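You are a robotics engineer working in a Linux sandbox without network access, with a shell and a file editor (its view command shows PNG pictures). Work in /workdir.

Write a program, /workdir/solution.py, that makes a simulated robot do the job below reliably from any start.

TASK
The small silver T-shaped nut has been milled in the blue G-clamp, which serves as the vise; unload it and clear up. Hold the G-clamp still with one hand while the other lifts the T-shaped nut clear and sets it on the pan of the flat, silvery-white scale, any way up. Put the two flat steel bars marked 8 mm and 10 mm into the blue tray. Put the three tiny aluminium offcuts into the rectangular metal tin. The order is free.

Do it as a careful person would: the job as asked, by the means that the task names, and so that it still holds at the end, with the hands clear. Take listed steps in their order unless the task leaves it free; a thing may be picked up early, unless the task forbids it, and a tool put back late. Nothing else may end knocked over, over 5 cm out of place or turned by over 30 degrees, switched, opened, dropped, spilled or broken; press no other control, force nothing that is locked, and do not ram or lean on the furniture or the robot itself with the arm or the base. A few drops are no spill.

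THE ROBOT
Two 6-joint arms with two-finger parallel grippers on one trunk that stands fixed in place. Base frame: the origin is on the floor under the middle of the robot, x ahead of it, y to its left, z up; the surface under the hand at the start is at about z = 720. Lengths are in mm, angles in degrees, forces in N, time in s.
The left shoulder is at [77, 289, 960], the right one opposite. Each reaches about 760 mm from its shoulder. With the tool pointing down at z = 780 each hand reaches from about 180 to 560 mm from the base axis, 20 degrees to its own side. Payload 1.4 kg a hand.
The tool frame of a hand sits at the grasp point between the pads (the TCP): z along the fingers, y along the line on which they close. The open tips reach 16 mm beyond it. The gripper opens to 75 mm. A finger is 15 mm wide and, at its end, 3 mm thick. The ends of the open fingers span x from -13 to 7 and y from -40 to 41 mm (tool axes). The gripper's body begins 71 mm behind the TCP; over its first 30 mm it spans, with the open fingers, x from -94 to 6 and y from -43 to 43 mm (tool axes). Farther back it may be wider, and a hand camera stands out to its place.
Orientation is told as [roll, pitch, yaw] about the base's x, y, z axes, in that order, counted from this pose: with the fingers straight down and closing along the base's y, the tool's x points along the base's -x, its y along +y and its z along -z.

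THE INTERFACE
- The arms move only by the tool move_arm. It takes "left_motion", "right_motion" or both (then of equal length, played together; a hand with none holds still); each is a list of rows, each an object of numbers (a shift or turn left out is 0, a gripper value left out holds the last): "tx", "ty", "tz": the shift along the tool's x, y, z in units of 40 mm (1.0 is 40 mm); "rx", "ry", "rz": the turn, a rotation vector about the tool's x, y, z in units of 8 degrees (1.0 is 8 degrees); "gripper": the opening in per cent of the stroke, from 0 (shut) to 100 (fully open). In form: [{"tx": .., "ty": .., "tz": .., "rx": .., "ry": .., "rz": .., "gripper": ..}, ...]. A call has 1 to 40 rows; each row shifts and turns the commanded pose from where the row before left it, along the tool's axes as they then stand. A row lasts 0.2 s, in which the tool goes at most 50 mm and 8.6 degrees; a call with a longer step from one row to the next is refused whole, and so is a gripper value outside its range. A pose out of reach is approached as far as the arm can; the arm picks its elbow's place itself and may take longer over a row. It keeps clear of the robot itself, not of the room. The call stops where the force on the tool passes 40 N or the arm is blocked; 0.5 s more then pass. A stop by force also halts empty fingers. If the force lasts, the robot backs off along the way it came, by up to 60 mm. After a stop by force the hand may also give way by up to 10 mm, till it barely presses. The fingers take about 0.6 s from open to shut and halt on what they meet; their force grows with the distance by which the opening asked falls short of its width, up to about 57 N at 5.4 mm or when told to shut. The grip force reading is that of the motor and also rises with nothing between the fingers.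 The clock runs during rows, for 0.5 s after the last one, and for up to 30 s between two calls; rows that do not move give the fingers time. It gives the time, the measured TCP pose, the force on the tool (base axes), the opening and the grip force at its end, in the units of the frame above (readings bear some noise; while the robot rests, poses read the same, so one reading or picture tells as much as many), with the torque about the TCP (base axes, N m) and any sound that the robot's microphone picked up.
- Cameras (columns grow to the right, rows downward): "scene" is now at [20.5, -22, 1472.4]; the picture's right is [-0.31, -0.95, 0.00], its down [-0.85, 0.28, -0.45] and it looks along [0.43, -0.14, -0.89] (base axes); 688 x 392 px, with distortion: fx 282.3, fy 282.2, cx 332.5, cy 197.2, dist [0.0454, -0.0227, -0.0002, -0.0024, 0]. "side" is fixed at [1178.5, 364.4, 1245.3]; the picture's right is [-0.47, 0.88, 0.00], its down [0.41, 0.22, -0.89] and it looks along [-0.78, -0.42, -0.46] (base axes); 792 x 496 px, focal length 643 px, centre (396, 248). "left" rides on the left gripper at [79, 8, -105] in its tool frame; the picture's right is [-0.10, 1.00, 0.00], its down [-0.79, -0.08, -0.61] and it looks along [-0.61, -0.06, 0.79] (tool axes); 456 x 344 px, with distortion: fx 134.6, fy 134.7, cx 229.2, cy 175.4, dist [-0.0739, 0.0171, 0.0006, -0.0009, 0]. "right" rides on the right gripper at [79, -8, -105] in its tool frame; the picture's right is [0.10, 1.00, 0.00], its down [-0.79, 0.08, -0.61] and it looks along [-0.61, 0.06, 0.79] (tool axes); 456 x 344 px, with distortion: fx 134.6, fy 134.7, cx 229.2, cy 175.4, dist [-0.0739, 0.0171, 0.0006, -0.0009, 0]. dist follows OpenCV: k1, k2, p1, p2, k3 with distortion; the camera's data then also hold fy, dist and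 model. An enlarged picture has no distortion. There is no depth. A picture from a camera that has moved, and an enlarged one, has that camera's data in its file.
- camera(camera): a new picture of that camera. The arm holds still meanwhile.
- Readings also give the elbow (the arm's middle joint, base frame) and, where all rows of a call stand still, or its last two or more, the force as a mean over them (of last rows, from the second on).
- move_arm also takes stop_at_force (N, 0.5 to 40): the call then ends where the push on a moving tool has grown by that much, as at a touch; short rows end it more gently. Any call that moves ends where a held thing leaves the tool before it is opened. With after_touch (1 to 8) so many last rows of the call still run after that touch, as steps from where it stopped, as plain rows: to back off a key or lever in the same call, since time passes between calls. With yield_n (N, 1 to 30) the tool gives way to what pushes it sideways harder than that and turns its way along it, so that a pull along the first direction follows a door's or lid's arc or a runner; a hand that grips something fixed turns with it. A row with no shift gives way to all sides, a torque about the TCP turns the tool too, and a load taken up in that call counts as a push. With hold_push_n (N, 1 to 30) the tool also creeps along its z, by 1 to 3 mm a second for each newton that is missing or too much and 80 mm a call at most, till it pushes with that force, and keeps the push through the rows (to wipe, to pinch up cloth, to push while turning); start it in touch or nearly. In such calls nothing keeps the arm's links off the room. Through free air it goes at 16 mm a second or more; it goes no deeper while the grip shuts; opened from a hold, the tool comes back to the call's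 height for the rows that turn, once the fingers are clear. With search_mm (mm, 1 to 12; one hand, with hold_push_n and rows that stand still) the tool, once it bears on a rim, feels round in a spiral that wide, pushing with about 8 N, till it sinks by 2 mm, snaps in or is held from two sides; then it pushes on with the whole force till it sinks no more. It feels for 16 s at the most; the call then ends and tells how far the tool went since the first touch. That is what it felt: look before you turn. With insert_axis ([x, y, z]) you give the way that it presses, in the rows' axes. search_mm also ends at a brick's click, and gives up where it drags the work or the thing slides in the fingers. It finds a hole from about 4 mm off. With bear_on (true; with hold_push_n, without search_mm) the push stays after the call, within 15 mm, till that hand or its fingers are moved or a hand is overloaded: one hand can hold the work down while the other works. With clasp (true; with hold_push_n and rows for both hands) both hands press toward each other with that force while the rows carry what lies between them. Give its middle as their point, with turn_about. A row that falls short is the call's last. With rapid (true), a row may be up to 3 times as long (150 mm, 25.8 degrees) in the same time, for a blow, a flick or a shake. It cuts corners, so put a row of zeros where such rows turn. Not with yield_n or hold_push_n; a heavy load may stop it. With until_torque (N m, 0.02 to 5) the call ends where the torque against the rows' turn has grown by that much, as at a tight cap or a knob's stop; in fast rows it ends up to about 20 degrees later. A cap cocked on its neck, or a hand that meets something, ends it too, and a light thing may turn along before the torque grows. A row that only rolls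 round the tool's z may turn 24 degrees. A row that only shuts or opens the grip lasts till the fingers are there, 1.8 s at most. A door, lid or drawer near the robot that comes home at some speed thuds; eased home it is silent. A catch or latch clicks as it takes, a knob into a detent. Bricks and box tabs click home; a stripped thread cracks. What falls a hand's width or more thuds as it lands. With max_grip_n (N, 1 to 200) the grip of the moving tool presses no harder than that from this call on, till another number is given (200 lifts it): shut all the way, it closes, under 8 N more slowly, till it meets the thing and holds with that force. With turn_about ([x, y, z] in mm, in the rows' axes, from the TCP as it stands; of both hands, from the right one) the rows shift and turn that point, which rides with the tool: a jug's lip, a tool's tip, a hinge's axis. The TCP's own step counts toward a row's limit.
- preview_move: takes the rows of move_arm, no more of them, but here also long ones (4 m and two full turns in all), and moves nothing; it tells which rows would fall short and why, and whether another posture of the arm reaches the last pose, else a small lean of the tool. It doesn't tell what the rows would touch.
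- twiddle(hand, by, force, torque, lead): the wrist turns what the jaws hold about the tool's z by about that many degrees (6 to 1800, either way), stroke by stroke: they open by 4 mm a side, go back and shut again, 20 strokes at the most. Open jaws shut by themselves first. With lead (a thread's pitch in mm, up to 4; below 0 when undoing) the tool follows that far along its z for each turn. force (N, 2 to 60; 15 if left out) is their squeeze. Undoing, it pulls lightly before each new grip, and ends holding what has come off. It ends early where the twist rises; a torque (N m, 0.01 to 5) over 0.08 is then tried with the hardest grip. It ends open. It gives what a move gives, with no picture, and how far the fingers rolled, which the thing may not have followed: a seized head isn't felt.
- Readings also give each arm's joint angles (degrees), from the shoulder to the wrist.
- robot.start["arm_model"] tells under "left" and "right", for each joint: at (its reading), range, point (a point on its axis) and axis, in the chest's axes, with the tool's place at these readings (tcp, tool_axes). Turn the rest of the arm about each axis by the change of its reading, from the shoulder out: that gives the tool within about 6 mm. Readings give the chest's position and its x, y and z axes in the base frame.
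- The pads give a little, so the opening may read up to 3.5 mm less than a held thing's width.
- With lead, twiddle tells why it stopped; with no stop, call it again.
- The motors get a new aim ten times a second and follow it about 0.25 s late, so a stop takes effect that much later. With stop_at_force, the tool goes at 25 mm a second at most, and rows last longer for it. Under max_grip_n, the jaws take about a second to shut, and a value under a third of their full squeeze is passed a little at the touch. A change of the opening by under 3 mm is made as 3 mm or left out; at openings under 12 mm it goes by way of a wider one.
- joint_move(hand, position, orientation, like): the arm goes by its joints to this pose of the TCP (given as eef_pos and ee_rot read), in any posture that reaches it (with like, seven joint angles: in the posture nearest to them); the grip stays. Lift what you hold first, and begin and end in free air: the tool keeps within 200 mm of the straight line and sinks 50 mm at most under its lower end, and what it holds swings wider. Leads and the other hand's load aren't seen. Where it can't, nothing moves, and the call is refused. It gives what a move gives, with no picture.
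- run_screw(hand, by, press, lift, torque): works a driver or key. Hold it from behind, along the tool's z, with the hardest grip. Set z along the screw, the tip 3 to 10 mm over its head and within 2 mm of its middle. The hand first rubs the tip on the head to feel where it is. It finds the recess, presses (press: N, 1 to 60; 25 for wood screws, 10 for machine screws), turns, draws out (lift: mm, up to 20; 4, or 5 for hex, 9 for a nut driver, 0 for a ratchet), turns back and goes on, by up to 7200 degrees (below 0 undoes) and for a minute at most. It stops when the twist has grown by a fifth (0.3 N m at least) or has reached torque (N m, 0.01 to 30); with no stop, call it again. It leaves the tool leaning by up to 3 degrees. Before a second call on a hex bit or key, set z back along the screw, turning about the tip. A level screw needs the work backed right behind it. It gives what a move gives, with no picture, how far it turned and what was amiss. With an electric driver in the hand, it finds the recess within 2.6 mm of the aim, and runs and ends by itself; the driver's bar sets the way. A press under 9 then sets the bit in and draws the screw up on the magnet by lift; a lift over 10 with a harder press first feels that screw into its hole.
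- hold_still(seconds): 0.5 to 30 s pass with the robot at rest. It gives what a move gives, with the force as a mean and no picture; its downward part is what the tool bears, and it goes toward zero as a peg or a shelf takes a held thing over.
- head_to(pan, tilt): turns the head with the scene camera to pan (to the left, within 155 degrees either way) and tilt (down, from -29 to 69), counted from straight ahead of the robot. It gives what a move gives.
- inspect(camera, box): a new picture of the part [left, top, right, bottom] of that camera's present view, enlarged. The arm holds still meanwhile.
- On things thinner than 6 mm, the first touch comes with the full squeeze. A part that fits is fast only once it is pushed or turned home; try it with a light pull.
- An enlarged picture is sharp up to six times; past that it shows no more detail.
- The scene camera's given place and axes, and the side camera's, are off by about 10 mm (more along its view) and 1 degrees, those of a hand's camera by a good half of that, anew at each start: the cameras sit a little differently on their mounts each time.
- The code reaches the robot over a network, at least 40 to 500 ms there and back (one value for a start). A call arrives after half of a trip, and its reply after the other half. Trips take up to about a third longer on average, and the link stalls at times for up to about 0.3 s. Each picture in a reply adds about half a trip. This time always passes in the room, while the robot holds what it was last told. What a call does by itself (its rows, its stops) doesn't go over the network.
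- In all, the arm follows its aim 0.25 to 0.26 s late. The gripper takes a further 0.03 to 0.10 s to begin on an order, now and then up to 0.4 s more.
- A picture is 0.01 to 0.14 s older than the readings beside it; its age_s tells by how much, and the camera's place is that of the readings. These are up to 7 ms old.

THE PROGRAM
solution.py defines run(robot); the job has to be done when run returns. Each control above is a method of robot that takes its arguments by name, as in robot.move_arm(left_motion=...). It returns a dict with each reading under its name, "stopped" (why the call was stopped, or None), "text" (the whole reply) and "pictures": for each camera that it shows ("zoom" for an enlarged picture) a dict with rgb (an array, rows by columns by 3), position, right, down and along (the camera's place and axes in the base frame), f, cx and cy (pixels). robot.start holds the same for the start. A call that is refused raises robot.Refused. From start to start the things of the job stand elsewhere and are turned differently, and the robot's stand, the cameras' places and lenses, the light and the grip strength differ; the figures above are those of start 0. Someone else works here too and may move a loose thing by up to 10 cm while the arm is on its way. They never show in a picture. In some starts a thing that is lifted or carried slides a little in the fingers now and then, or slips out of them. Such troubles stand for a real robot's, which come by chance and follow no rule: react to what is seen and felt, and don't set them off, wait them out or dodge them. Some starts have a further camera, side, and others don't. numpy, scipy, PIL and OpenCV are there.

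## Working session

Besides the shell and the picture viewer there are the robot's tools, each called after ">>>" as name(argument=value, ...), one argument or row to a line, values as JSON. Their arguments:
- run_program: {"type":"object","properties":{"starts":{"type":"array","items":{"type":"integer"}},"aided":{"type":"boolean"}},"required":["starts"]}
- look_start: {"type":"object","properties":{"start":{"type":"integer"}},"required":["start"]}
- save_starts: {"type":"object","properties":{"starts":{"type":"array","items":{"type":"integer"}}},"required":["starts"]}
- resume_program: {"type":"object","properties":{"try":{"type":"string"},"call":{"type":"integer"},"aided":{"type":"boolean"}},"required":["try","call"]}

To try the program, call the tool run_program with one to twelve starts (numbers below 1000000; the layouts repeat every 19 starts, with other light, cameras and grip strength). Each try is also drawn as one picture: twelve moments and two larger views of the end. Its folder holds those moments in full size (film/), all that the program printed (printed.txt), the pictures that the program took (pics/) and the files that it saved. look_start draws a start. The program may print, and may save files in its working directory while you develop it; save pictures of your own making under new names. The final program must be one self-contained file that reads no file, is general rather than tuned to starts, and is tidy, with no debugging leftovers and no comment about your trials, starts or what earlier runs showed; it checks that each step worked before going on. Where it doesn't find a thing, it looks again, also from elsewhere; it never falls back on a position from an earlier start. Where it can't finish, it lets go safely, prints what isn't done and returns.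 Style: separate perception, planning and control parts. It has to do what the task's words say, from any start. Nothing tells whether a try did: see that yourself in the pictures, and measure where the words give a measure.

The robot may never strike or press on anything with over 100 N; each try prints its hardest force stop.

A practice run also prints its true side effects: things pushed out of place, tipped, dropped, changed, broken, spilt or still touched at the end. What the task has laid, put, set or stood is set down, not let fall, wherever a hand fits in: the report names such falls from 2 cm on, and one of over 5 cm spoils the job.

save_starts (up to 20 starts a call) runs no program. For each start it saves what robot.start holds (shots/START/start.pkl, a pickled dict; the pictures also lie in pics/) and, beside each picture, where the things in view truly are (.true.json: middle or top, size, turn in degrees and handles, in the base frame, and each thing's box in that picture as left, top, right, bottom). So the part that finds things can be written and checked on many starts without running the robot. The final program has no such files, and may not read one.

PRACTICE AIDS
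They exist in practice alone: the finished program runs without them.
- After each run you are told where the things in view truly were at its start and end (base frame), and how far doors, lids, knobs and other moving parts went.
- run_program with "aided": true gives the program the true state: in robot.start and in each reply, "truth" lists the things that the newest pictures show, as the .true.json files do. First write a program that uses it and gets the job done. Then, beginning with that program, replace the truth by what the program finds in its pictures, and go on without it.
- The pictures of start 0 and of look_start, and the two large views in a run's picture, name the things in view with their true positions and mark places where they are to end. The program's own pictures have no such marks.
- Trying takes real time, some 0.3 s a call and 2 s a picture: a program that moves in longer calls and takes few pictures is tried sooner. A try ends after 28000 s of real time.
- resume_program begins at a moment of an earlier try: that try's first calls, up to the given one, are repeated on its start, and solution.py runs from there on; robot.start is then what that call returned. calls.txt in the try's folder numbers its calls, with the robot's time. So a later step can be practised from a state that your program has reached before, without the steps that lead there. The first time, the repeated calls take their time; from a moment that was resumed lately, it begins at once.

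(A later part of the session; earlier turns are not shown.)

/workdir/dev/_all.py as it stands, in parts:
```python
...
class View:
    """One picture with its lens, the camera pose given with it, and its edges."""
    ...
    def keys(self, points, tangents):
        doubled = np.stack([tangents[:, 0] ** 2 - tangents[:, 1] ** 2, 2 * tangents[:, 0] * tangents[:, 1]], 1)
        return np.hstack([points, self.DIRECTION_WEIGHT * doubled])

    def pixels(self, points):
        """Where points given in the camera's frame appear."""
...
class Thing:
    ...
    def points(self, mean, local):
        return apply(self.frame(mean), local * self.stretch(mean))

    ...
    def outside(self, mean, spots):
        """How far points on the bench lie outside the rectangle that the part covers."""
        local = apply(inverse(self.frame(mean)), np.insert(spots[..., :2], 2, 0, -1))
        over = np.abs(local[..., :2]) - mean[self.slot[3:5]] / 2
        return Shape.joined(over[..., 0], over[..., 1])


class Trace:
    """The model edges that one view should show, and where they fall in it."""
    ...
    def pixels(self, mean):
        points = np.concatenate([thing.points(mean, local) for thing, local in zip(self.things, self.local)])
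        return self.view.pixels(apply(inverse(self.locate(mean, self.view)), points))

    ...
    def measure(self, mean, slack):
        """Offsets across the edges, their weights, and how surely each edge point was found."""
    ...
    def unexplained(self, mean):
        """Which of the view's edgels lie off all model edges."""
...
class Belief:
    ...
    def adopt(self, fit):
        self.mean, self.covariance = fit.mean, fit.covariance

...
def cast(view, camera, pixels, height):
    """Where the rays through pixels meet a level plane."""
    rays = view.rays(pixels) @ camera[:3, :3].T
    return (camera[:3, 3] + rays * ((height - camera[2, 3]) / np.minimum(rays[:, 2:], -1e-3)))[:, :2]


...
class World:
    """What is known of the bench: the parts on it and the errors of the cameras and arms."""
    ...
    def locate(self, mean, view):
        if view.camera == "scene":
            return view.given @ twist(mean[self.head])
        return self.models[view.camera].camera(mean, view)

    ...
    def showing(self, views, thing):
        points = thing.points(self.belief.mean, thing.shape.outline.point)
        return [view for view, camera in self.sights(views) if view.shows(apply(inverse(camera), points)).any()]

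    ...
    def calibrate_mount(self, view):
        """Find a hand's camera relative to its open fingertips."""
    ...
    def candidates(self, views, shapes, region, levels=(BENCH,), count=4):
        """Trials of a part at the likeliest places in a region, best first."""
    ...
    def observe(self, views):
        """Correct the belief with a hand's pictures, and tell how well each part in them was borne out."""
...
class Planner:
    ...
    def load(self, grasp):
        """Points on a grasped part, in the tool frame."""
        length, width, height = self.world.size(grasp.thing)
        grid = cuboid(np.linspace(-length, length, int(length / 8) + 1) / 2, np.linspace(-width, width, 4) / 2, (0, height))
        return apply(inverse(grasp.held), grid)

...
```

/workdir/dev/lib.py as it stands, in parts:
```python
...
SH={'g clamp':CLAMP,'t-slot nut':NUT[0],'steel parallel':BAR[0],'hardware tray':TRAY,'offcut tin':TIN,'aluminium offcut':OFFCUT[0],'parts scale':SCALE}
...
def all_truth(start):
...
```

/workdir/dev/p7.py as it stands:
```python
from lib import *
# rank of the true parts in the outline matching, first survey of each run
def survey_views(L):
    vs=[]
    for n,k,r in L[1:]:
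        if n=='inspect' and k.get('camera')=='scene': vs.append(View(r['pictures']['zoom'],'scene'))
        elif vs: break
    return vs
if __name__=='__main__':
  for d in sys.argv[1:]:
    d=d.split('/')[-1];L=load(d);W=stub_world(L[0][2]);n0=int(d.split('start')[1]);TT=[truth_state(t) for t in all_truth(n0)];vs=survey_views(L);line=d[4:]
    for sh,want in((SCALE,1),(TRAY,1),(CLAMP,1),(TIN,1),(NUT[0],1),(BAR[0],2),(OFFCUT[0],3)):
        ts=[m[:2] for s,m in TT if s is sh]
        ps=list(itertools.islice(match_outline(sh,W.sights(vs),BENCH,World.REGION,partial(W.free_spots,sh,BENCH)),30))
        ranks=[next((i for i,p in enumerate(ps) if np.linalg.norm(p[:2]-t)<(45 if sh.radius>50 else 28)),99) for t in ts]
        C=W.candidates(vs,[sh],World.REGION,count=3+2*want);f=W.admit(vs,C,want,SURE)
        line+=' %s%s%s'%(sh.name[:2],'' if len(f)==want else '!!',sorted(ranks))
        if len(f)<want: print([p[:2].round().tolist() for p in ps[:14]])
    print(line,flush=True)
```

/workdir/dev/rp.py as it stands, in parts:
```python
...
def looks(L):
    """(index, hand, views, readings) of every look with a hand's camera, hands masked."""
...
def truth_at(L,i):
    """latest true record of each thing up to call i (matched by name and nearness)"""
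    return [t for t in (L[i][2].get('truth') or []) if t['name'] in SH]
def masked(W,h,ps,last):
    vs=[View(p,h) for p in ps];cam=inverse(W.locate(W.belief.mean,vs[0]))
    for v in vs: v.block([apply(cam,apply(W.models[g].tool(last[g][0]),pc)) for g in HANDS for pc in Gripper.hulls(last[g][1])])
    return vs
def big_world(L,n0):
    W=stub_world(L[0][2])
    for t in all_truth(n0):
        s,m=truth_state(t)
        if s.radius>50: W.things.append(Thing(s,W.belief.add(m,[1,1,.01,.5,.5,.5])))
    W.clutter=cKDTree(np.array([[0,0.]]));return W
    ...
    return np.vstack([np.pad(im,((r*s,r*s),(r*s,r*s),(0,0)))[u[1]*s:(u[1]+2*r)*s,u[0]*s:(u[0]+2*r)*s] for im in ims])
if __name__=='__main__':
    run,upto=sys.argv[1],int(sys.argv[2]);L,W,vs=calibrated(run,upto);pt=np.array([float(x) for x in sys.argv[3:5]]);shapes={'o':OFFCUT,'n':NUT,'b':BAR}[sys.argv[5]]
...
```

```bash
cd /workdir; cat > dev/ds.py <<'E'
from rp import *
from p7 import survey_views
def feats(W,views,thing,mean):
    shape=thing.shape;near=[o for o in W.things if o is not thing and W.gap(thing,o,mean)<40];out=[]
    for view in views:
        tr=Trace(view,[thing]+near,W.things+[thing],mean,W.locate);own=tr.owner==0
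        if not own.any(): continue
        f=tr.measure(mean,0)[2];px=tr.pixels(mean)
        _,idx=view.tree.query(view.keys(px,tr.tangent))
        un=tr.unexplained(mean);depth=thing.outside(mean,cast(view,W.locate(mean,view),view.points[un],thing.level+mean[thing.slot[5]]))
        k=depth<12
        top=tr.local[0][:,2]>shape.size[2]*.45
        out.append(dict(f=f[own],share=tr.share[own],axis=tr.axis[own],top=top,line=tr.line[own],st=view.strengths[idx][own],depth=depth[k],sst=view.strengths[un][k],
            length=(tr.share*tr.blur)[own].sum()/shape.blur*shape.spacing,total=len(shape.edges.point)))
    return out
def record(W,vs,C,T,kind,tag,D):
    for c in C:
        if not c.fit: continue
        m=c.fit.mean;p=m[c.thing.slot[:2]]
        ts=[t for t in T if SH[t['name']].name==c.thing.shape.name]
        d=min([np.linalg.norm(p-t['centre'][:2]) for t in ts]+[999])
        dany=min([np.linalg.norm(p-t['centre'][:2]) for t in T if SH[t['name']].radius<50]+[999])
        size=len(W.belief.mean);keep=W.belief.mean,W.belief.covariance;W.belief.adopt(c.fit)
        D.append(dict(kind=kind,tag=tag,name=c.thing.shape.name,rest=[g.index(c.thing.shape) for g in (NUT,BAR,OFFCUT) if c.thing.shape in g][0],level=c.thing.level,old=c.likeness,d=d,dany=dany,p=p,size=m[c.thing.slot[3:6]],v=feats(W,W.showing(vs,c.thing),c.thing,m)))
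        W.belief.mean,W.belief.covariance=keep
if __name__=='__main__':
  D=[]
  for run in sys.argv[2:]:
    run=run.split('/')[-1];L=load(run);n0=int(run.split('start')[1]);t0=time.time()
    W=big_world(L,n0);vs=survey_views(L);T=all_truth(n0)
    W.belief.adopt(W.fit(vs,W.things))
    for sh in (NUT[0],BAR[0],OFFCUT[0]): record(W,vs,W.candidates(vs,[sh],World.REGION,count=12),T,'head',run,D)
    count=0
    for i,h,ps,last in looks(L):
        if i<10: W.calibrate_mount(View(ps[0],h));continue
        vs=masked(W,h,ps,last);W.observe(vs)
        T=truth_at(L,i)
        if len(ps)<2 or not T: continue
        count+=1
        if count%2 and '2010' not in run: continue
        cam=W.locate(W.belief.mean,vs[1]);pt=cast(vs[1],cam,vs[1].size[None]/2,BENCH)[0]
        for shapes in (NUT,BAR,OFFCUT):
            record(W,vs,W.candidates(vs,shapes[:2],pt+np.array([[-110],[110]]),[BENCH,BENCH+4,BENCH+18],count=3),T,'hand','%s:%d'%(run,i),D)
    print(run,len(D),'%.0fs'%(time.time()-t0),flush=True);pickle.dump(D,open(sys.argv[1],'wb'))
E
export OMP_NUM_THREADS=1; (python3 dev/ds.py dev/ds1.pkl runs/019_start200* runs/019_start2011 > dev/o1.txt 2>&1 & python3 dev/ds.py dev/ds2.pkl runs/017_start{12,13,15,17,28} runs/019_start201{0,2,3} > dev/o2.txt 2>&1; wait); cat dev/o1.txt dev/o2.txt
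```

```text
Still running in the background as job /tmp/bash_jobs.1000/9e999fedad38 (pid 7248).
```

```bash
cd /workdir; cat /tmp/bash_jobs.1000/9e999fedad38/stderr | tail; tail -3 dev/o1.txt dev/o2.txt; wc -l src/*.py; cat src/a_geometry.py src/b_view.py
```

```text
  358 src/a_geometry.py
  133 src/b_view.py
  192 src/c_belief.py
  342 src/d_world.py
  330 src/e_plan.py
  132 src/f_control.py
  380 src/g_job.py
 1867 total
"""Unload the G-clamp and clear up the bench.

The file has five parts: geometry and models, perception, planning, control and the job.
Lengths are in mm and angles in radians unless a name says otherwise; a pose is a 4 x 4
matrix in the base frame.
"""

import itertools
from collections import Counter, namedtuple
from functools import partial

import cv2
import numpy as np
from numpy import degrees, radians
from numpy.linalg import inv as inverse
from scipy.spatial import cKDTree
from scipy.spatial.transform import Rotation

# ======================================================================================
# Geometry and models
# ======================================================================================

BENCH = 720.0
HANDS = ("left", "right")
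X, Y, Z = np.eye(3)
DOWN = np.diag([-1.0, 1.0, -1.0])


def unit(v):
    return v / np.maximum(np.linalg.norm(v, axis=-1, keepdims=True), 1e-9)


def rot(vector):
    vector = np.asarray(vector, float)
    return Rotation.from_rotvec(vector.reshape(-1, 3)).as_matrix().reshape(*vector.shape, 3)


def about(axis, angle):
    return rot(np.multiply.outer(angle, axis))


def rotvec(matrix):
    return Rotation.from_matrix(matrix).as_rotvec()


def vectors(*parts):
    return np.stack(np.broadcast_arrays(*parts), -1)


def pose(position=(0, 0, 0), axes=np.eye(3)):
    result = np.zeros(np.broadcast_shapes(np.shape(position)[:-1], axes.shape[:-2]) + (4, 4))
    result[..., :3, :3], result[..., :3, 3], result[..., 3, 3] = axes, position, 1
    return result


def twist(six):
    """The pose of a shift and a rotation vector."""
    return pose(six[:3], rot(six[3:]))


def apply(frame, points):
    """A point or a list of points, taken from one frame (or from each of many) to the base."""
    origin = frame[..., None, :3, 3] if np.ndim(points) > 1 else frame[..., :3, 3]
    return np.asarray(points, float) @ frame[..., :3, :3].swapaxes(-1, -2) + origin


def raised(frame, height):
    return pose(frame[..., :3, 3] + np.multiply.outer(height, Z), frame[..., :3, :3])


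def blend(start, end, share):
    step = np.multiply.outer(share, end[:3, 3] - start[:3, 3])
    return pose(start[:3, 3] + step, start[:3, :3] @ about(rotvec(start[:3, :3].T @ end[:3, :3]), share))


def apart(first, second):
    """The distance and the angle between two poses."""
    cosine = (np.trace(first[:3, :3].T @ second[:3, :3]) - 1) / 2
    return np.linalg.norm(first[:3, 3] - second[:3, 3]), np.arccos(np.clip(cosine, -1, 1))


def wrap(angle):
    return (angle + np.pi) % (2 * np.pi) - np.pi


def attitude(heading, lean=0.0, roll=0.0):
    """Tool axes: the fingers slant towards the heading by lean and to its left by roll."""
    return about(Z, heading) @ about(X, roll) @ about(-Y, lean) @ DOWN


class Kinematics:
    """One arm. Its joints are azimuth, shoulder, elbow, wrist pitch, wrist yaw and roll."""

    OFFSETS = np.array([[0, 0, 0], [20, 0, 0], [0, 0, 264], [-60, 0, 245], [0, 0, 74], [0, 0, 0]], float)
    AXES = np.array([Z, Y, Y, Y, -X, Z])
    TCP = np.array([44.0, 0.0, 166.3])
    LOW = radians([-140, -85, 30, -85, -80, -114])
    HIGH = radians([140, 114, 170, 85, 80, 114])

    def __init__(self, chest, hand):
        self.side = 1 if hand == "left" else -1
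        self.root = np.add(chest, [60, 300 * self.side, 0])

    def links(self, joints):
        """The pose of each link at its joint, and of the tool."""
        steps = pose(self.OFFSETS, rot(np.asarray(joints)[..., None] * self.AXES))
        frames = [pose(self.root)]
        for index in range(6):
            frames.append(frames[-1] @ steps[..., index, :, :])
        return frames[1:] + [frames[-1] @ pose(self.TCP)]

    def forward(self, joints):
        return self.links(joints)[-1]

    def solve(self, tool):
        """The joint angles for a tool pose, and by how far the arm falls short of it with its elbow still bent."""
        x, y, z = np.moveaxis(apply(tool, -self.TCP) - self.root, -1, 0)
        azimuth = np.arctan2(y, x)
        local = about(-Z, azimuth) @ tool[..., :3, :3]
        pitch = np.arctan2(local[..., 0, 2], local[..., 2, 2])
        out = np.hypot(x, y) - self.OFFSETS[1, 0] - self.OFFSETS[4, 2] * np.sin(pitch)
        up = z - self.OFFSETS[4, 2] * np.cos(pitch)
        upper, fore, span = self.OFFSETS[2, 2], np.linalg.norm(self.OFFSETS[3]), np.hypot(out, up)
        straight = np.arctan2(-self.OFFSETS[3, 0], self.OFFSETS[3, 2])
        longest = abs(upper + fore * np.exp(1j * (self.LOW[2] - straight)))
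        bend = np.arccos(np.maximum((np.minimum(span, longest) ** 2 - upper ** 2 - fore ** 2) / (2 * upper * fore), -1))
        shoulder = np.arctan2(out, up) - np.arctan2(fore * np.sin(bend), upper + fore * np.cos(bend))
        elbow = bend + straight
        yaw, roll = np.arcsin(np.clip(local[..., 1, 2], -1, 1)), np.arctan2(local[..., 1, 0], local[..., 1, 1])
        return vectors(azimuth, shoulder, elbow, wrap(pitch - shoulder - elbow), yaw, roll), span - longest

    def margin(self, tool):
        """How far the joints stay from their limits at a pose; below zero where it is out of reach."""
        joints, short = self.solve(tool)
        return np.minimum(joints - self.LOW, self.HIGH - joints).min(-1) - np.maximum(short, 0) / 100


def cuboid(xs, ys, zs):
    return np.array(list(itertools.product(xs, ys, zs)), float)


def finger_points(sections, front):
    """Points on both faces of one finger, whose pad lies in the plane y = 0."""
    points = []
    for z in (16, 12, 8, 4, 0, -5, -10, -16, -23, -31, -40, -50, -62):
        rear, thick = (np.interp(-z, -sections[:, 0], sections[:, k]) for k in (1, 2))
        points += itertools.product(np.linspace(rear, front, 4 if z > 0 else 6), (0, thick), (z,))
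    return np.array(points)


class Gripper:
    """The hand's shape in its tool frame."""

    STROKE = 75.0
    FRONT = 7.0
    # Sections of a finger from the tip on: z, its rear x and its thickness.
    SECTIONS = np.array([[16, -5, 3], [0, -19, 5.5], [-10, -28, 7], [-20, -38, 11], [-30, -48, 15],
                         [-40, -62, 19], [-50, -94, 26], [-66, -94, 28]], float)
    FINGER = finger_points(SECTIONS, FRONT)
    PAD = np.array([(x, 0, z) for x in np.arange(-40, 7.1, 1.0) for z in np.arange(-24, 16.1, 1.0)
                    if x > -5 - 0.87 * (16 - z)])
    CASING = [cuboid((-96, 8), (-43, 43), (-85, -60)), cuboid((-94, -15), (-27, 27), (-140, -85))]
    # Balls (x, y, z, radius) that cover the carriage, the motor, the camera and its stalk.
    BALLS = np.array([(x, y, -74, 17) for x in (-82, -56, -31, -6) for y in (-29, 0, 29)]
                     + [(-44, 0, z, 32) for z in (-105, -135, -166)]
                     + [(x, 0, -121, 9) for x in (5, 25, 45, 62)] + [(87, y, -119, 16) for y in (-8, 8)], float)

    @classmethod
    def fingers(cls, opening):
        """Points on both fingers, for one opening or for each of many."""
        one = cls.FINGER + np.multiply.outer(np.divide(opening, 2), Y)[..., None, :]
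        return np.concatenate([one, one * [1, -1, 1]], -2)

    @classmethod
    def hulls(cls, opening):
        """The hand as convex pieces, each given by its corners."""
        pieces = list(cls.CASING)
        for side in (-1, 1):
            rings = [cuboid((rear, cls.FRONT), (side * opening / 2, side * (opening / 2 + thick)), (z,))
                     for z, rear, thick in cls.SECTIONS]
            pieces += [np.concatenate(pair) for pair in zip(rings, rings[1:])]
        return pieces


Block = namedtuple("Block", "length width height corner wall", defaults=(0.0, 0.0))
Rod = namedtuple("Rod", "start end radius rise")
Edges = namedtuple("Edges", "point tangent faces radius line")
# The level rectangle of a holder on which parts may lie.
Floor = namedtuple("Floor", "height middle size")


def rounded_rectangle(length, width, corner, z, centre=(0, 0)):
    """The straight pieces of an outline, anticlockwise, as pairs of end points."""
    arc = np.linspace(0, np.pi / 2, 4 if corner else 1)
    points = []
    for quarter, (sx, sy) in enumerate([(1, 1), (-1, 1), (-1, -1), (1, -1)]):
        for angle in arc + quarter * np.pi / 2:
            points.append([centre[0] + sx * (length / 2 - corner) + corner * np.cos(angle),
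                           centre[1] + sy * (width / 2 - corner) + corner * np.sin(angle), z])
    points = np.array(points)
    return [(a, b) for a, b in zip(points, np.roll(points, -1, 0)) if np.linalg.norm(b - a) > 0.5]


def outward(start, end):
    return unit(np.cross(end - start, Z))


def top_lines(*outline, **where):
    return [(a, b, Z, Z) for a, b in rounded_rectangle(*outline, **where)]


def prism_lines(length, profile):
    """The creases of a prism along x with an anticlockwise (y, z) profile, each with its faces' normals."""
    corners, back = np.insert(np.array(profile, float), 0, length / 2, 1), length * X
    ahead = np.roll(corners, -1, 0)
    faces = unit(np.cross(ahead - corners, X))
    lines = []
    for a, b, face, before in zip(corners, ahead, faces, np.roll(faces, 1, 0)):
        lines += [(a, b, face, X), (a - back, b - back, face, -X), (a, a - back, face, before)]
    return lines


def sample_edges(lines, rods, spacing):
    """Points along creases and along both outlines of round rods."""
    strands = [(a, b, (first, second), np.zeros(3)) for a, b, first, second in lines]
    for rod in rods:
        radius = np.array([rod.radius, rod.radius, rod.rise])
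        strands += [(rod.start, rod.end, (Z, Z), radius), (rod.end, rod.start, (Z, Z), radius)]
    rows = []
    for index, (a, b, faces, radius) in enumerate(strands):
        count = max(1, round(np.linalg.norm(b - a) / spacing))
        rows += [(a + (b - a) * (k + 0.5) / count, unit(b - a), faces, radius, index) for k in range(count)]
    return Edges(*map(np.array, zip(*rows)))


class Shape:
    """A kind of part in its own frame, whose origin lies in the middle of its foot."""

    def __init__(self, name, size, slack, outline, lines=(), blocks=(), rods=(), rest=pose(), floor=None,
                 blur=0.35, period=np.pi, blank=0, lettering=()):
        self.name, self.size, self.slack = name, np.array(size, float), np.array(slack, float)
        self.blocks, self.rods, self.rest, self.floor = blocks, rods, rest, floor
        self.blur, self.period, self.blank, self.lettering = blur, period, blank, np.array(lettering, float)
        self.radius = np.hypot(*size[:2]) / 2
        self.spacing = spacing = 2.5 if self.radius < 50 else 5.0
        self.edges = sample_edges(lines, rods, spacing)
        self.outline = sample_edges(outline, (), 1.5 * spacing)

    def distance(self, points):
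        """The signed distance of points from the part."""
        points, result = apply(inverse(self.rest), points), np.full(points.shape[:-1], np.inf)
        for block in self.blocks:
            over = np.abs(points[..., :2]) - [block.length / 2 - block.corner, block.width / 2 - block.corner]
            flat = np.linalg.norm(np.maximum(over, 0), axis=-1) + np.minimum(over.max(-1), 0) - block.corner
            if block.wall:
                flat = np.abs(flat + block.wall / 2) - block.wall / 2
            result = np.minimum(result, self.joined(flat, np.abs(points[..., 2] - block.height / 2) - block.height / 2))
        for rod in self.rods:
            half, offset = (rod.end - rod.start) / 2, points - (rod.start + rod.end) / 2
            along = offset @ unit(half)
            across = (offset - along[..., None] * unit(half)) * [1, 1, rod.radius / rod.rise]
            radial = np.linalg.norm(across, axis=-1) - rod.radius
            result = np.minimum(result, self.joined(radial, np.abs(along) - np.linalg.norm(half)))
        return result

    @staticmethod
    def joined(first, second):
        return np.hypot(np.maximum(first, 0), np.maximum(second, 0)) + np.minimum(np.maximum(first, second), 0)


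def block_shape(name, size, slack, **looks):
    length, width, height = size
    lines = prism_lines(length, [(-width / 2, 0), (width / 2, 0), (width / 2, height), (-width / 2, height)])
    return Shape(name, size, slack, top_lines(length, width, 0, height), lines, [Block(*size)], **looks)


def box_shape(name, size, corner, inset):
    """An open box whose visible rim and foot lie inset from its nominal size."""
    length, width, height = size
    rim = top_lines(length - inset, width - inset, corner, height - 0.3)
    foot = [(a, b, outward(a, b), outward(a, b)) for a, b in rounded_rectangle(length - 1, width - 1, corner, 2.0)]
    return Shape(name, size, (0.7, 0.7, 0.5), rim, rim + foot, [Block(*size, corner, 3.5)],
                 floor=Floor(4.0, (0, 0), size[:2]), blur=0.6)


def nut_shape(turn):
    """The nut, come to rest after a turn from upright."""
    half = [(11, 0), (11, 9), (6.25, 9), (6.25, 18)]
    lines = prism_lines(26, half + [(-y, z) for y, z in half[::-1]]) + top_lines(11, 11, 5.5, 18)
    lines += [(a, b, -Z, -Z) for a, b in rounded_rectangle(11, 11, 5.5, 0)]
    corners = np.array([line[0] for line in lines]) @ turn.T
    low, size = corners.min(0), np.ptp(corners, axis=0)
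    rest = pose(-low - size * [0.5, 0.5, 0], turn)
    lines = [(apply(rest, a), apply(rest, b), turn @ first, turn @ second) for a, b, first, second in lines]
    top = [line for line in lines if min(line[0][2], line[1][2]) > size[2] - 8 and abs(unit(line[1] - line[0])[2]) < 0.7]
    return Shape("nut", size, (0.2, 0.2, 0.2), top, lines, [Block(26, 22, 9), Block(26, 12.5, 18)], rest=rest,
                 period=np.pi if abs(turn[2, 2]) > 0.99 else 2 * np.pi, blank=1)


def scale_shape():
    top = top_lines(169, 219, 22, 17.7) + top_lines(60, 24, 0, 18, centre=(0, -88))
    lines = top + top_lines(18.6, 18.6, 9.3, 21, centre=(55, -87))
    return Shape("scale", (170, 220, 18), (0.7, 0.7, 0.5), top, lines, [Block(170, 220, 18, 22)],
                 floor=Floor(18.0, (0, 18), (146, 140)), blur=0.7, period=2 * np.pi)


def clamp_centre_line():
    """The middle of the clamp's frame, from the screw's boss round to the anvil."""
    arc = np.linspace(0, np.pi / 2, 5)
    near = [(-9.5 - 28 * np.cos(a), 11 + 28 * np.sin(a), 11) for a in arc]
    far = [(58.5 + 28 * np.sin(a), 11 + 28 * np.cos(a), 11) for a in arc]
    return np.array([(-38.5, -12, 13.5)] + near + far + [(85, -19, 14)])


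def clamp_shape():
    def on_screw(start, end, radius):
        return Rod(np.array([start, *SCREW_AXIS]), np.array([end, *SCREW_AXIS]), radius, radius)

    line = clamp_centre_line()
    frame = [Rod(a, b, 10.7, 8.5) for a, b in zip(line, line[1:])]
    rib = [Rod(rod.start + 9 * Z, rod.end + 9 * Z, 2.0, 2.0) for rod in frame]
    screw = [on_screw(-50.5, -27, 11.5), on_screw(71.5, 84.5, 10.5), on_screw(-27, 11, 5.8),
             on_screw(-84, -50.5, 5.8), on_screw(17, 21.5, 10.7),
             Rod(np.array([-94.5, -50, 19.5]), np.array([-94.5, 11, 13]), 3.3, 3.3)]
    outline = []
    for rod, side in itertools.product(frame + screw[2:4], (-1, 1)):
        shift = side * rod.radius * outward(rod.start, rod.end)
        outline.append((*[np.append((end + shift)[:2], 12.0) for end in (rod.start, rod.end)], Z, Z))
    return Shape("clamp", (194, 99, 27), (0.7, 0.5, 0.7), outline, rods=frame + rib + screw,
                 blur=0.8, period=2 * np.pi)


def fingertips_shape():
    """The outline of the open fingers' ends as the hand's camera sees it."""
    lines, half = [], Gripper.STROKE / 2
    for side in (-1, 1):
        outer = [(7, side * (half + thick), z) for z, thick in [(-22, 11.8), (-10.5, 7.1), (16, 2.7)]]
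        chain = np.array(outer + [(x, side * half, z) for x, z in [(7, 16), (-4.5, 16), (-18.5, 0)]])
        lines += [(a, b, X, X) for a, b in zip(chain, chain[1:])]
    return Shape("fingertips", (1, 1, 1), (0, 0, 0), lines, lines, blur=0.25)


SCREW_AXIS = (-21.0, 16.0)
TRAY = box_shape("tray", (160, 110, 30), 8, 0.8)
TIN = box_shape("tin", (150, 100, 50), 8, 1.5)
SCALE, CLAMP, FINGERTIPS = scale_shape(), clamp_shape(), fingertips_shape()

# Each small part in every way in which it can come to rest, the usual one first.
OFFCUT = (block_shape("offcut", (23.5, 19.5, 12), (2.5, 1.5, 0.3), blank=15),
          block_shape("offcut", (21.5, 12, 21.5), (3, 0.3, 3), blank=15))
BAR = (block_shape("bar", (70, 35, 9), (0.4, 0.4, 1.0), blank=8, lettering=vectors(np.arange(-16, 17, 4), 0, 9)),)
NUT = tuple(map(nut_shape, rot(radians([0 * X, -90 * X, -118 * X, 180 * X, 90 * Y]))))

# Where each kind of part belongs: the spots in its holder, and how far it may be set off them.
Goal = namedtuple("Goal", "shapes count holder spots leeway")
GOALS = (Goal(OFFCUT, 3, TIN, ((-42, 0), (0, 0), (42, 0)), (14, 18)),
         Goal(BAR, 2, TRAY, ((-36, 0), (36, 0)), (16, 16)),
         Goal(NUT, 1, SCALE, ((0, 18),), (44, 41)))


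# ======================================================================================
# Perception
# ======================================================================================

BINS = 12


def direction_bin(tangent):
    return np.round(np.arctan2(tangent[..., 1], tangent[..., 0]) / np.pi * BINS).astype(int) % BINS


def sample(image, points):
    """Bilinear values of an image at a list of (column, row) points."""
    points = np.asarray(points, np.float32).reshape(-1, 2)
    padded = np.pad(points, ((0, 1024 - len(points) % 1024), (0, 0))).reshape(-1, 1024, 2)
    values = cv2.remap(image, padded, None, cv2.INTER_LINEAR, borderMode=cv2.BORDER_REPLICATE)
    return values.reshape(-1, *image.shape[2:])[:len(points)]


def find_edgels(rgb):
    """The sharp edges of a picture: sub-pixel points, their tangents and their strengths."""
    level = np.sqrt(rgb.astype(np.float32) + 15)
    smooth = cv2.GaussianBlur(level, (0, 0), 0.9)
    gx, gy = (cv2.Scharr(smooth, cv2.CV_32F, dx, 1 - dx) / 32 for dx in (1, 0))
    xx, xy, yy = (gx * gx).mean(2), (gx * gy).mean(2), (gy * gy).mean(2)
    angle = 0.5 * np.arctan2(2 * xy, xx - yy)
    strength = np.sqrt((xx + yy + np.hypot(xx - yy, 2 * xy)) / 2)
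    grain = max(np.percentile(strength[(rgb.max(2) < 250)], 35), 0.008)
    scaled = np.minimum(strength / grain * 50, 30000)
    dx, dy = ((scaled * part(angle)).astype(np.int16) for part in (np.cos, np.sin))
    rows, columns = np.nonzero(cv2.Canny(dx, dy, 50 * 2.8, 50 * 5.5, L2gradient=True)[2:-2, 2:-2])
    rows, columns = rows + 2, columns + 2
    points = np.stack([columns, rows], 1).astype(float)
    normal = np.stack([np.cos(angle[rows, columns]), np.sin(angle[rows, columns])], 1)
    far_back, back, peak, ahead, far_ahead = (sample(strength, points + k * normal) for k in (-4, -1, 0, 1, 4))
    offset = np.clip(0.5 * (back - ahead) / np.minimum(back - 2 * peak + ahead, -1e-6), -0.7, 0.7)
    sharp = peak - np.minimum(far_back, far_ahead) > np.maximum(0.5 * peak, 2 * grain)
    return (points + offset[:, None] * normal)[sharp], (normal[:, ::-1] * [1, -1])[sharp], peak[sharp]


def distance_maps(points, tangents, shape):
    """For each direction, the distance of every cell from the nearest edgel that runs that way."""
    cells = np.round(points).astype(int)
    inside = (cells >= 0).all(1) & (cells < shape[::-1]).all(1)
    maps = []
    for angle in np.arange(BINS) * np.pi / BINS:
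        chosen = inside & (np.abs(tangents @ [np.cos(angle), np.sin(angle)]) > np.cos(radians(13)))
        blank = np.ones(shape, np.uint8)
        blank[cells[chosen, 1], cells[chosen, 0]] = 0
        maps.append(np.minimum(cv2.distanceTransform(blank, cv2.DIST_L2, 5), 1e3))
    return np.array(maps)


class View:
    """One picture with its lens, the camera pose given with it, and its edges."""

    DIRECTION_WEIGHT = 4.0

    def __init__(self, picture, camera):
        self.camera, self.rgb = camera, picture["rgb"]
        axes = np.array([picture["right"], picture["down"], picture["along"]]).T
        self.given = pose(picture["position"], Rotation.from_matrix(axes).as_matrix())
        self.focal = np.array([picture["f"], picture.get("fy", picture["f"])])
        self.centre = np.array([picture["cx"], picture["cy"]])
        self.distortion = np.array(picture.get("dist", np.zeros(5)), float)
        self.size = np.array(self.rgb.shape[1::-1])
        self.blocked = np.zeros(self.rgb.shape[:2], np.uint8)
        self.points, self.tangents, self.strengths = find_edgels(self.rgb)
        self.tree = cKDTree(self.keys(self.points, self.tangents))
        self.maps = None

    def keys(self, points, tangents):
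        doubled = np.stack([tangents[:, 0] ** 2 - tangents[:, 1] ** 2, 2 * tangents[:, 0] * tangents[:, 1]], 1)
        return np.hstack([points, self.DIRECTION_WEIGHT * doubled])

    def pixels(self, points):
        """Where points given in the camera's frame appear."""
        flat = points[..., :2] / np.maximum(points[..., 2:], 1.0)
        x, y = flat[..., 0], flat[..., 1]
        k1, k2, p1, p2, k3 = self.distortion
        r2 = np.minimum(x * x + y * y, 4.5 if k2 > 0 else 2.2)
        radial = 1 + r2 * (k1 + r2 * (k2 + r2 * k3))
        bent = [x * radial + 2 * p1 * x * y + p2 * (r2 + 2 * x * x), y * radial + p1 * (r2 + 2 * y * y) + 2 * p2 * x * y]
        return np.stack(bent, -1) * self.focal + self.centre

    def rays(self, pixels):
        """The directions of pixels in the camera's frame."""
        rays = np.column_stack([(pixels - self.centre) / self.focal, np.ones(len(pixels))])
        for _ in range(8 if self.distortion.any() else 0):
            rays[:, :2] += (pixels - self.pixels(rays)) / self.focal
        return rays

    def shows(self, points):
        """Which points, given in the camera's frame, lie in the picture and clear of the robot."""
        pixels = self.pixels(points)
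        inside = (points[:, 2] > 15) & (pixels > 3).all(1) & (pixels < self.size - 4).all(1)
        cells = np.clip(pixels, 0, self.size - 1).astype(int)
        return inside & (self.blocked[cells[:, 1], cells[:, 0]] == 0)

    def box(self, centre, zoom):
        """The part of the picture round a pixel that gives this enlargement."""
        half = self.size / zoom / 2
        centre = np.clip(centre, half, self.size - half)
        return [int(round(value)) for value in (*(centre - half), *(centre + half))]

    def block(self, hulls):
        """Mark convex bodies, given in the camera's frame, as hiding what lies behind them."""
        for corners in hulls:
            corners = corners[corners[:, 2] > 5]
            if len(corners) > 2:
                pixels = np.clip(self.pixels(corners), -2e4, 2e4).astype(np.int32)
                cv2.fillConvexPoly(self.blocked, cv2.convexHull(pixels), 1)
        reach = 2 * round(1.5 + self.focal[0] / 90) + 1
        self.blocked = cv2.dilate(self.blocked, cv2.getStructuringElement(cv2.MORPH_ELLIPSE, (reach, reach)))

    def edge_distance(self, pixels, bins):
        if self.maps is None:
            self.maps = distance_maps(self.points, self.tangents, self.rgb.shape[:2])
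        cells = np.clip(np.round(pixels), 0, self.size - 1).astype(np.int32)
        return self.maps[bins, cells[..., 1], cells[..., 0]]

    def nearest_edges(self, pixels, tangents):
        """For each model point: the offset of the nearest like edgel across the edge, and its distance."""
        if not len(self.points):
            return np.zeros(len(pixels)), np.full(len(pixels), 1e3)
        _, index = self.tree.query(self.keys(pixels, tangents))
        gap = self.points[index] - pixels
        across = gap[:, 0] * tangents[:, 1] - gap[:, 1] * tangents[:, 0]
        along = np.maximum(np.abs((gap * tangents).sum(1)) - 1, 0)
        parallel = np.abs((self.tangents[index] * tangents).sum(1)) > np.cos(radians(22))
        return across, np.where(parallel, np.hypot(across, along), 1e3)tail: option used in invalid context -- 3
```

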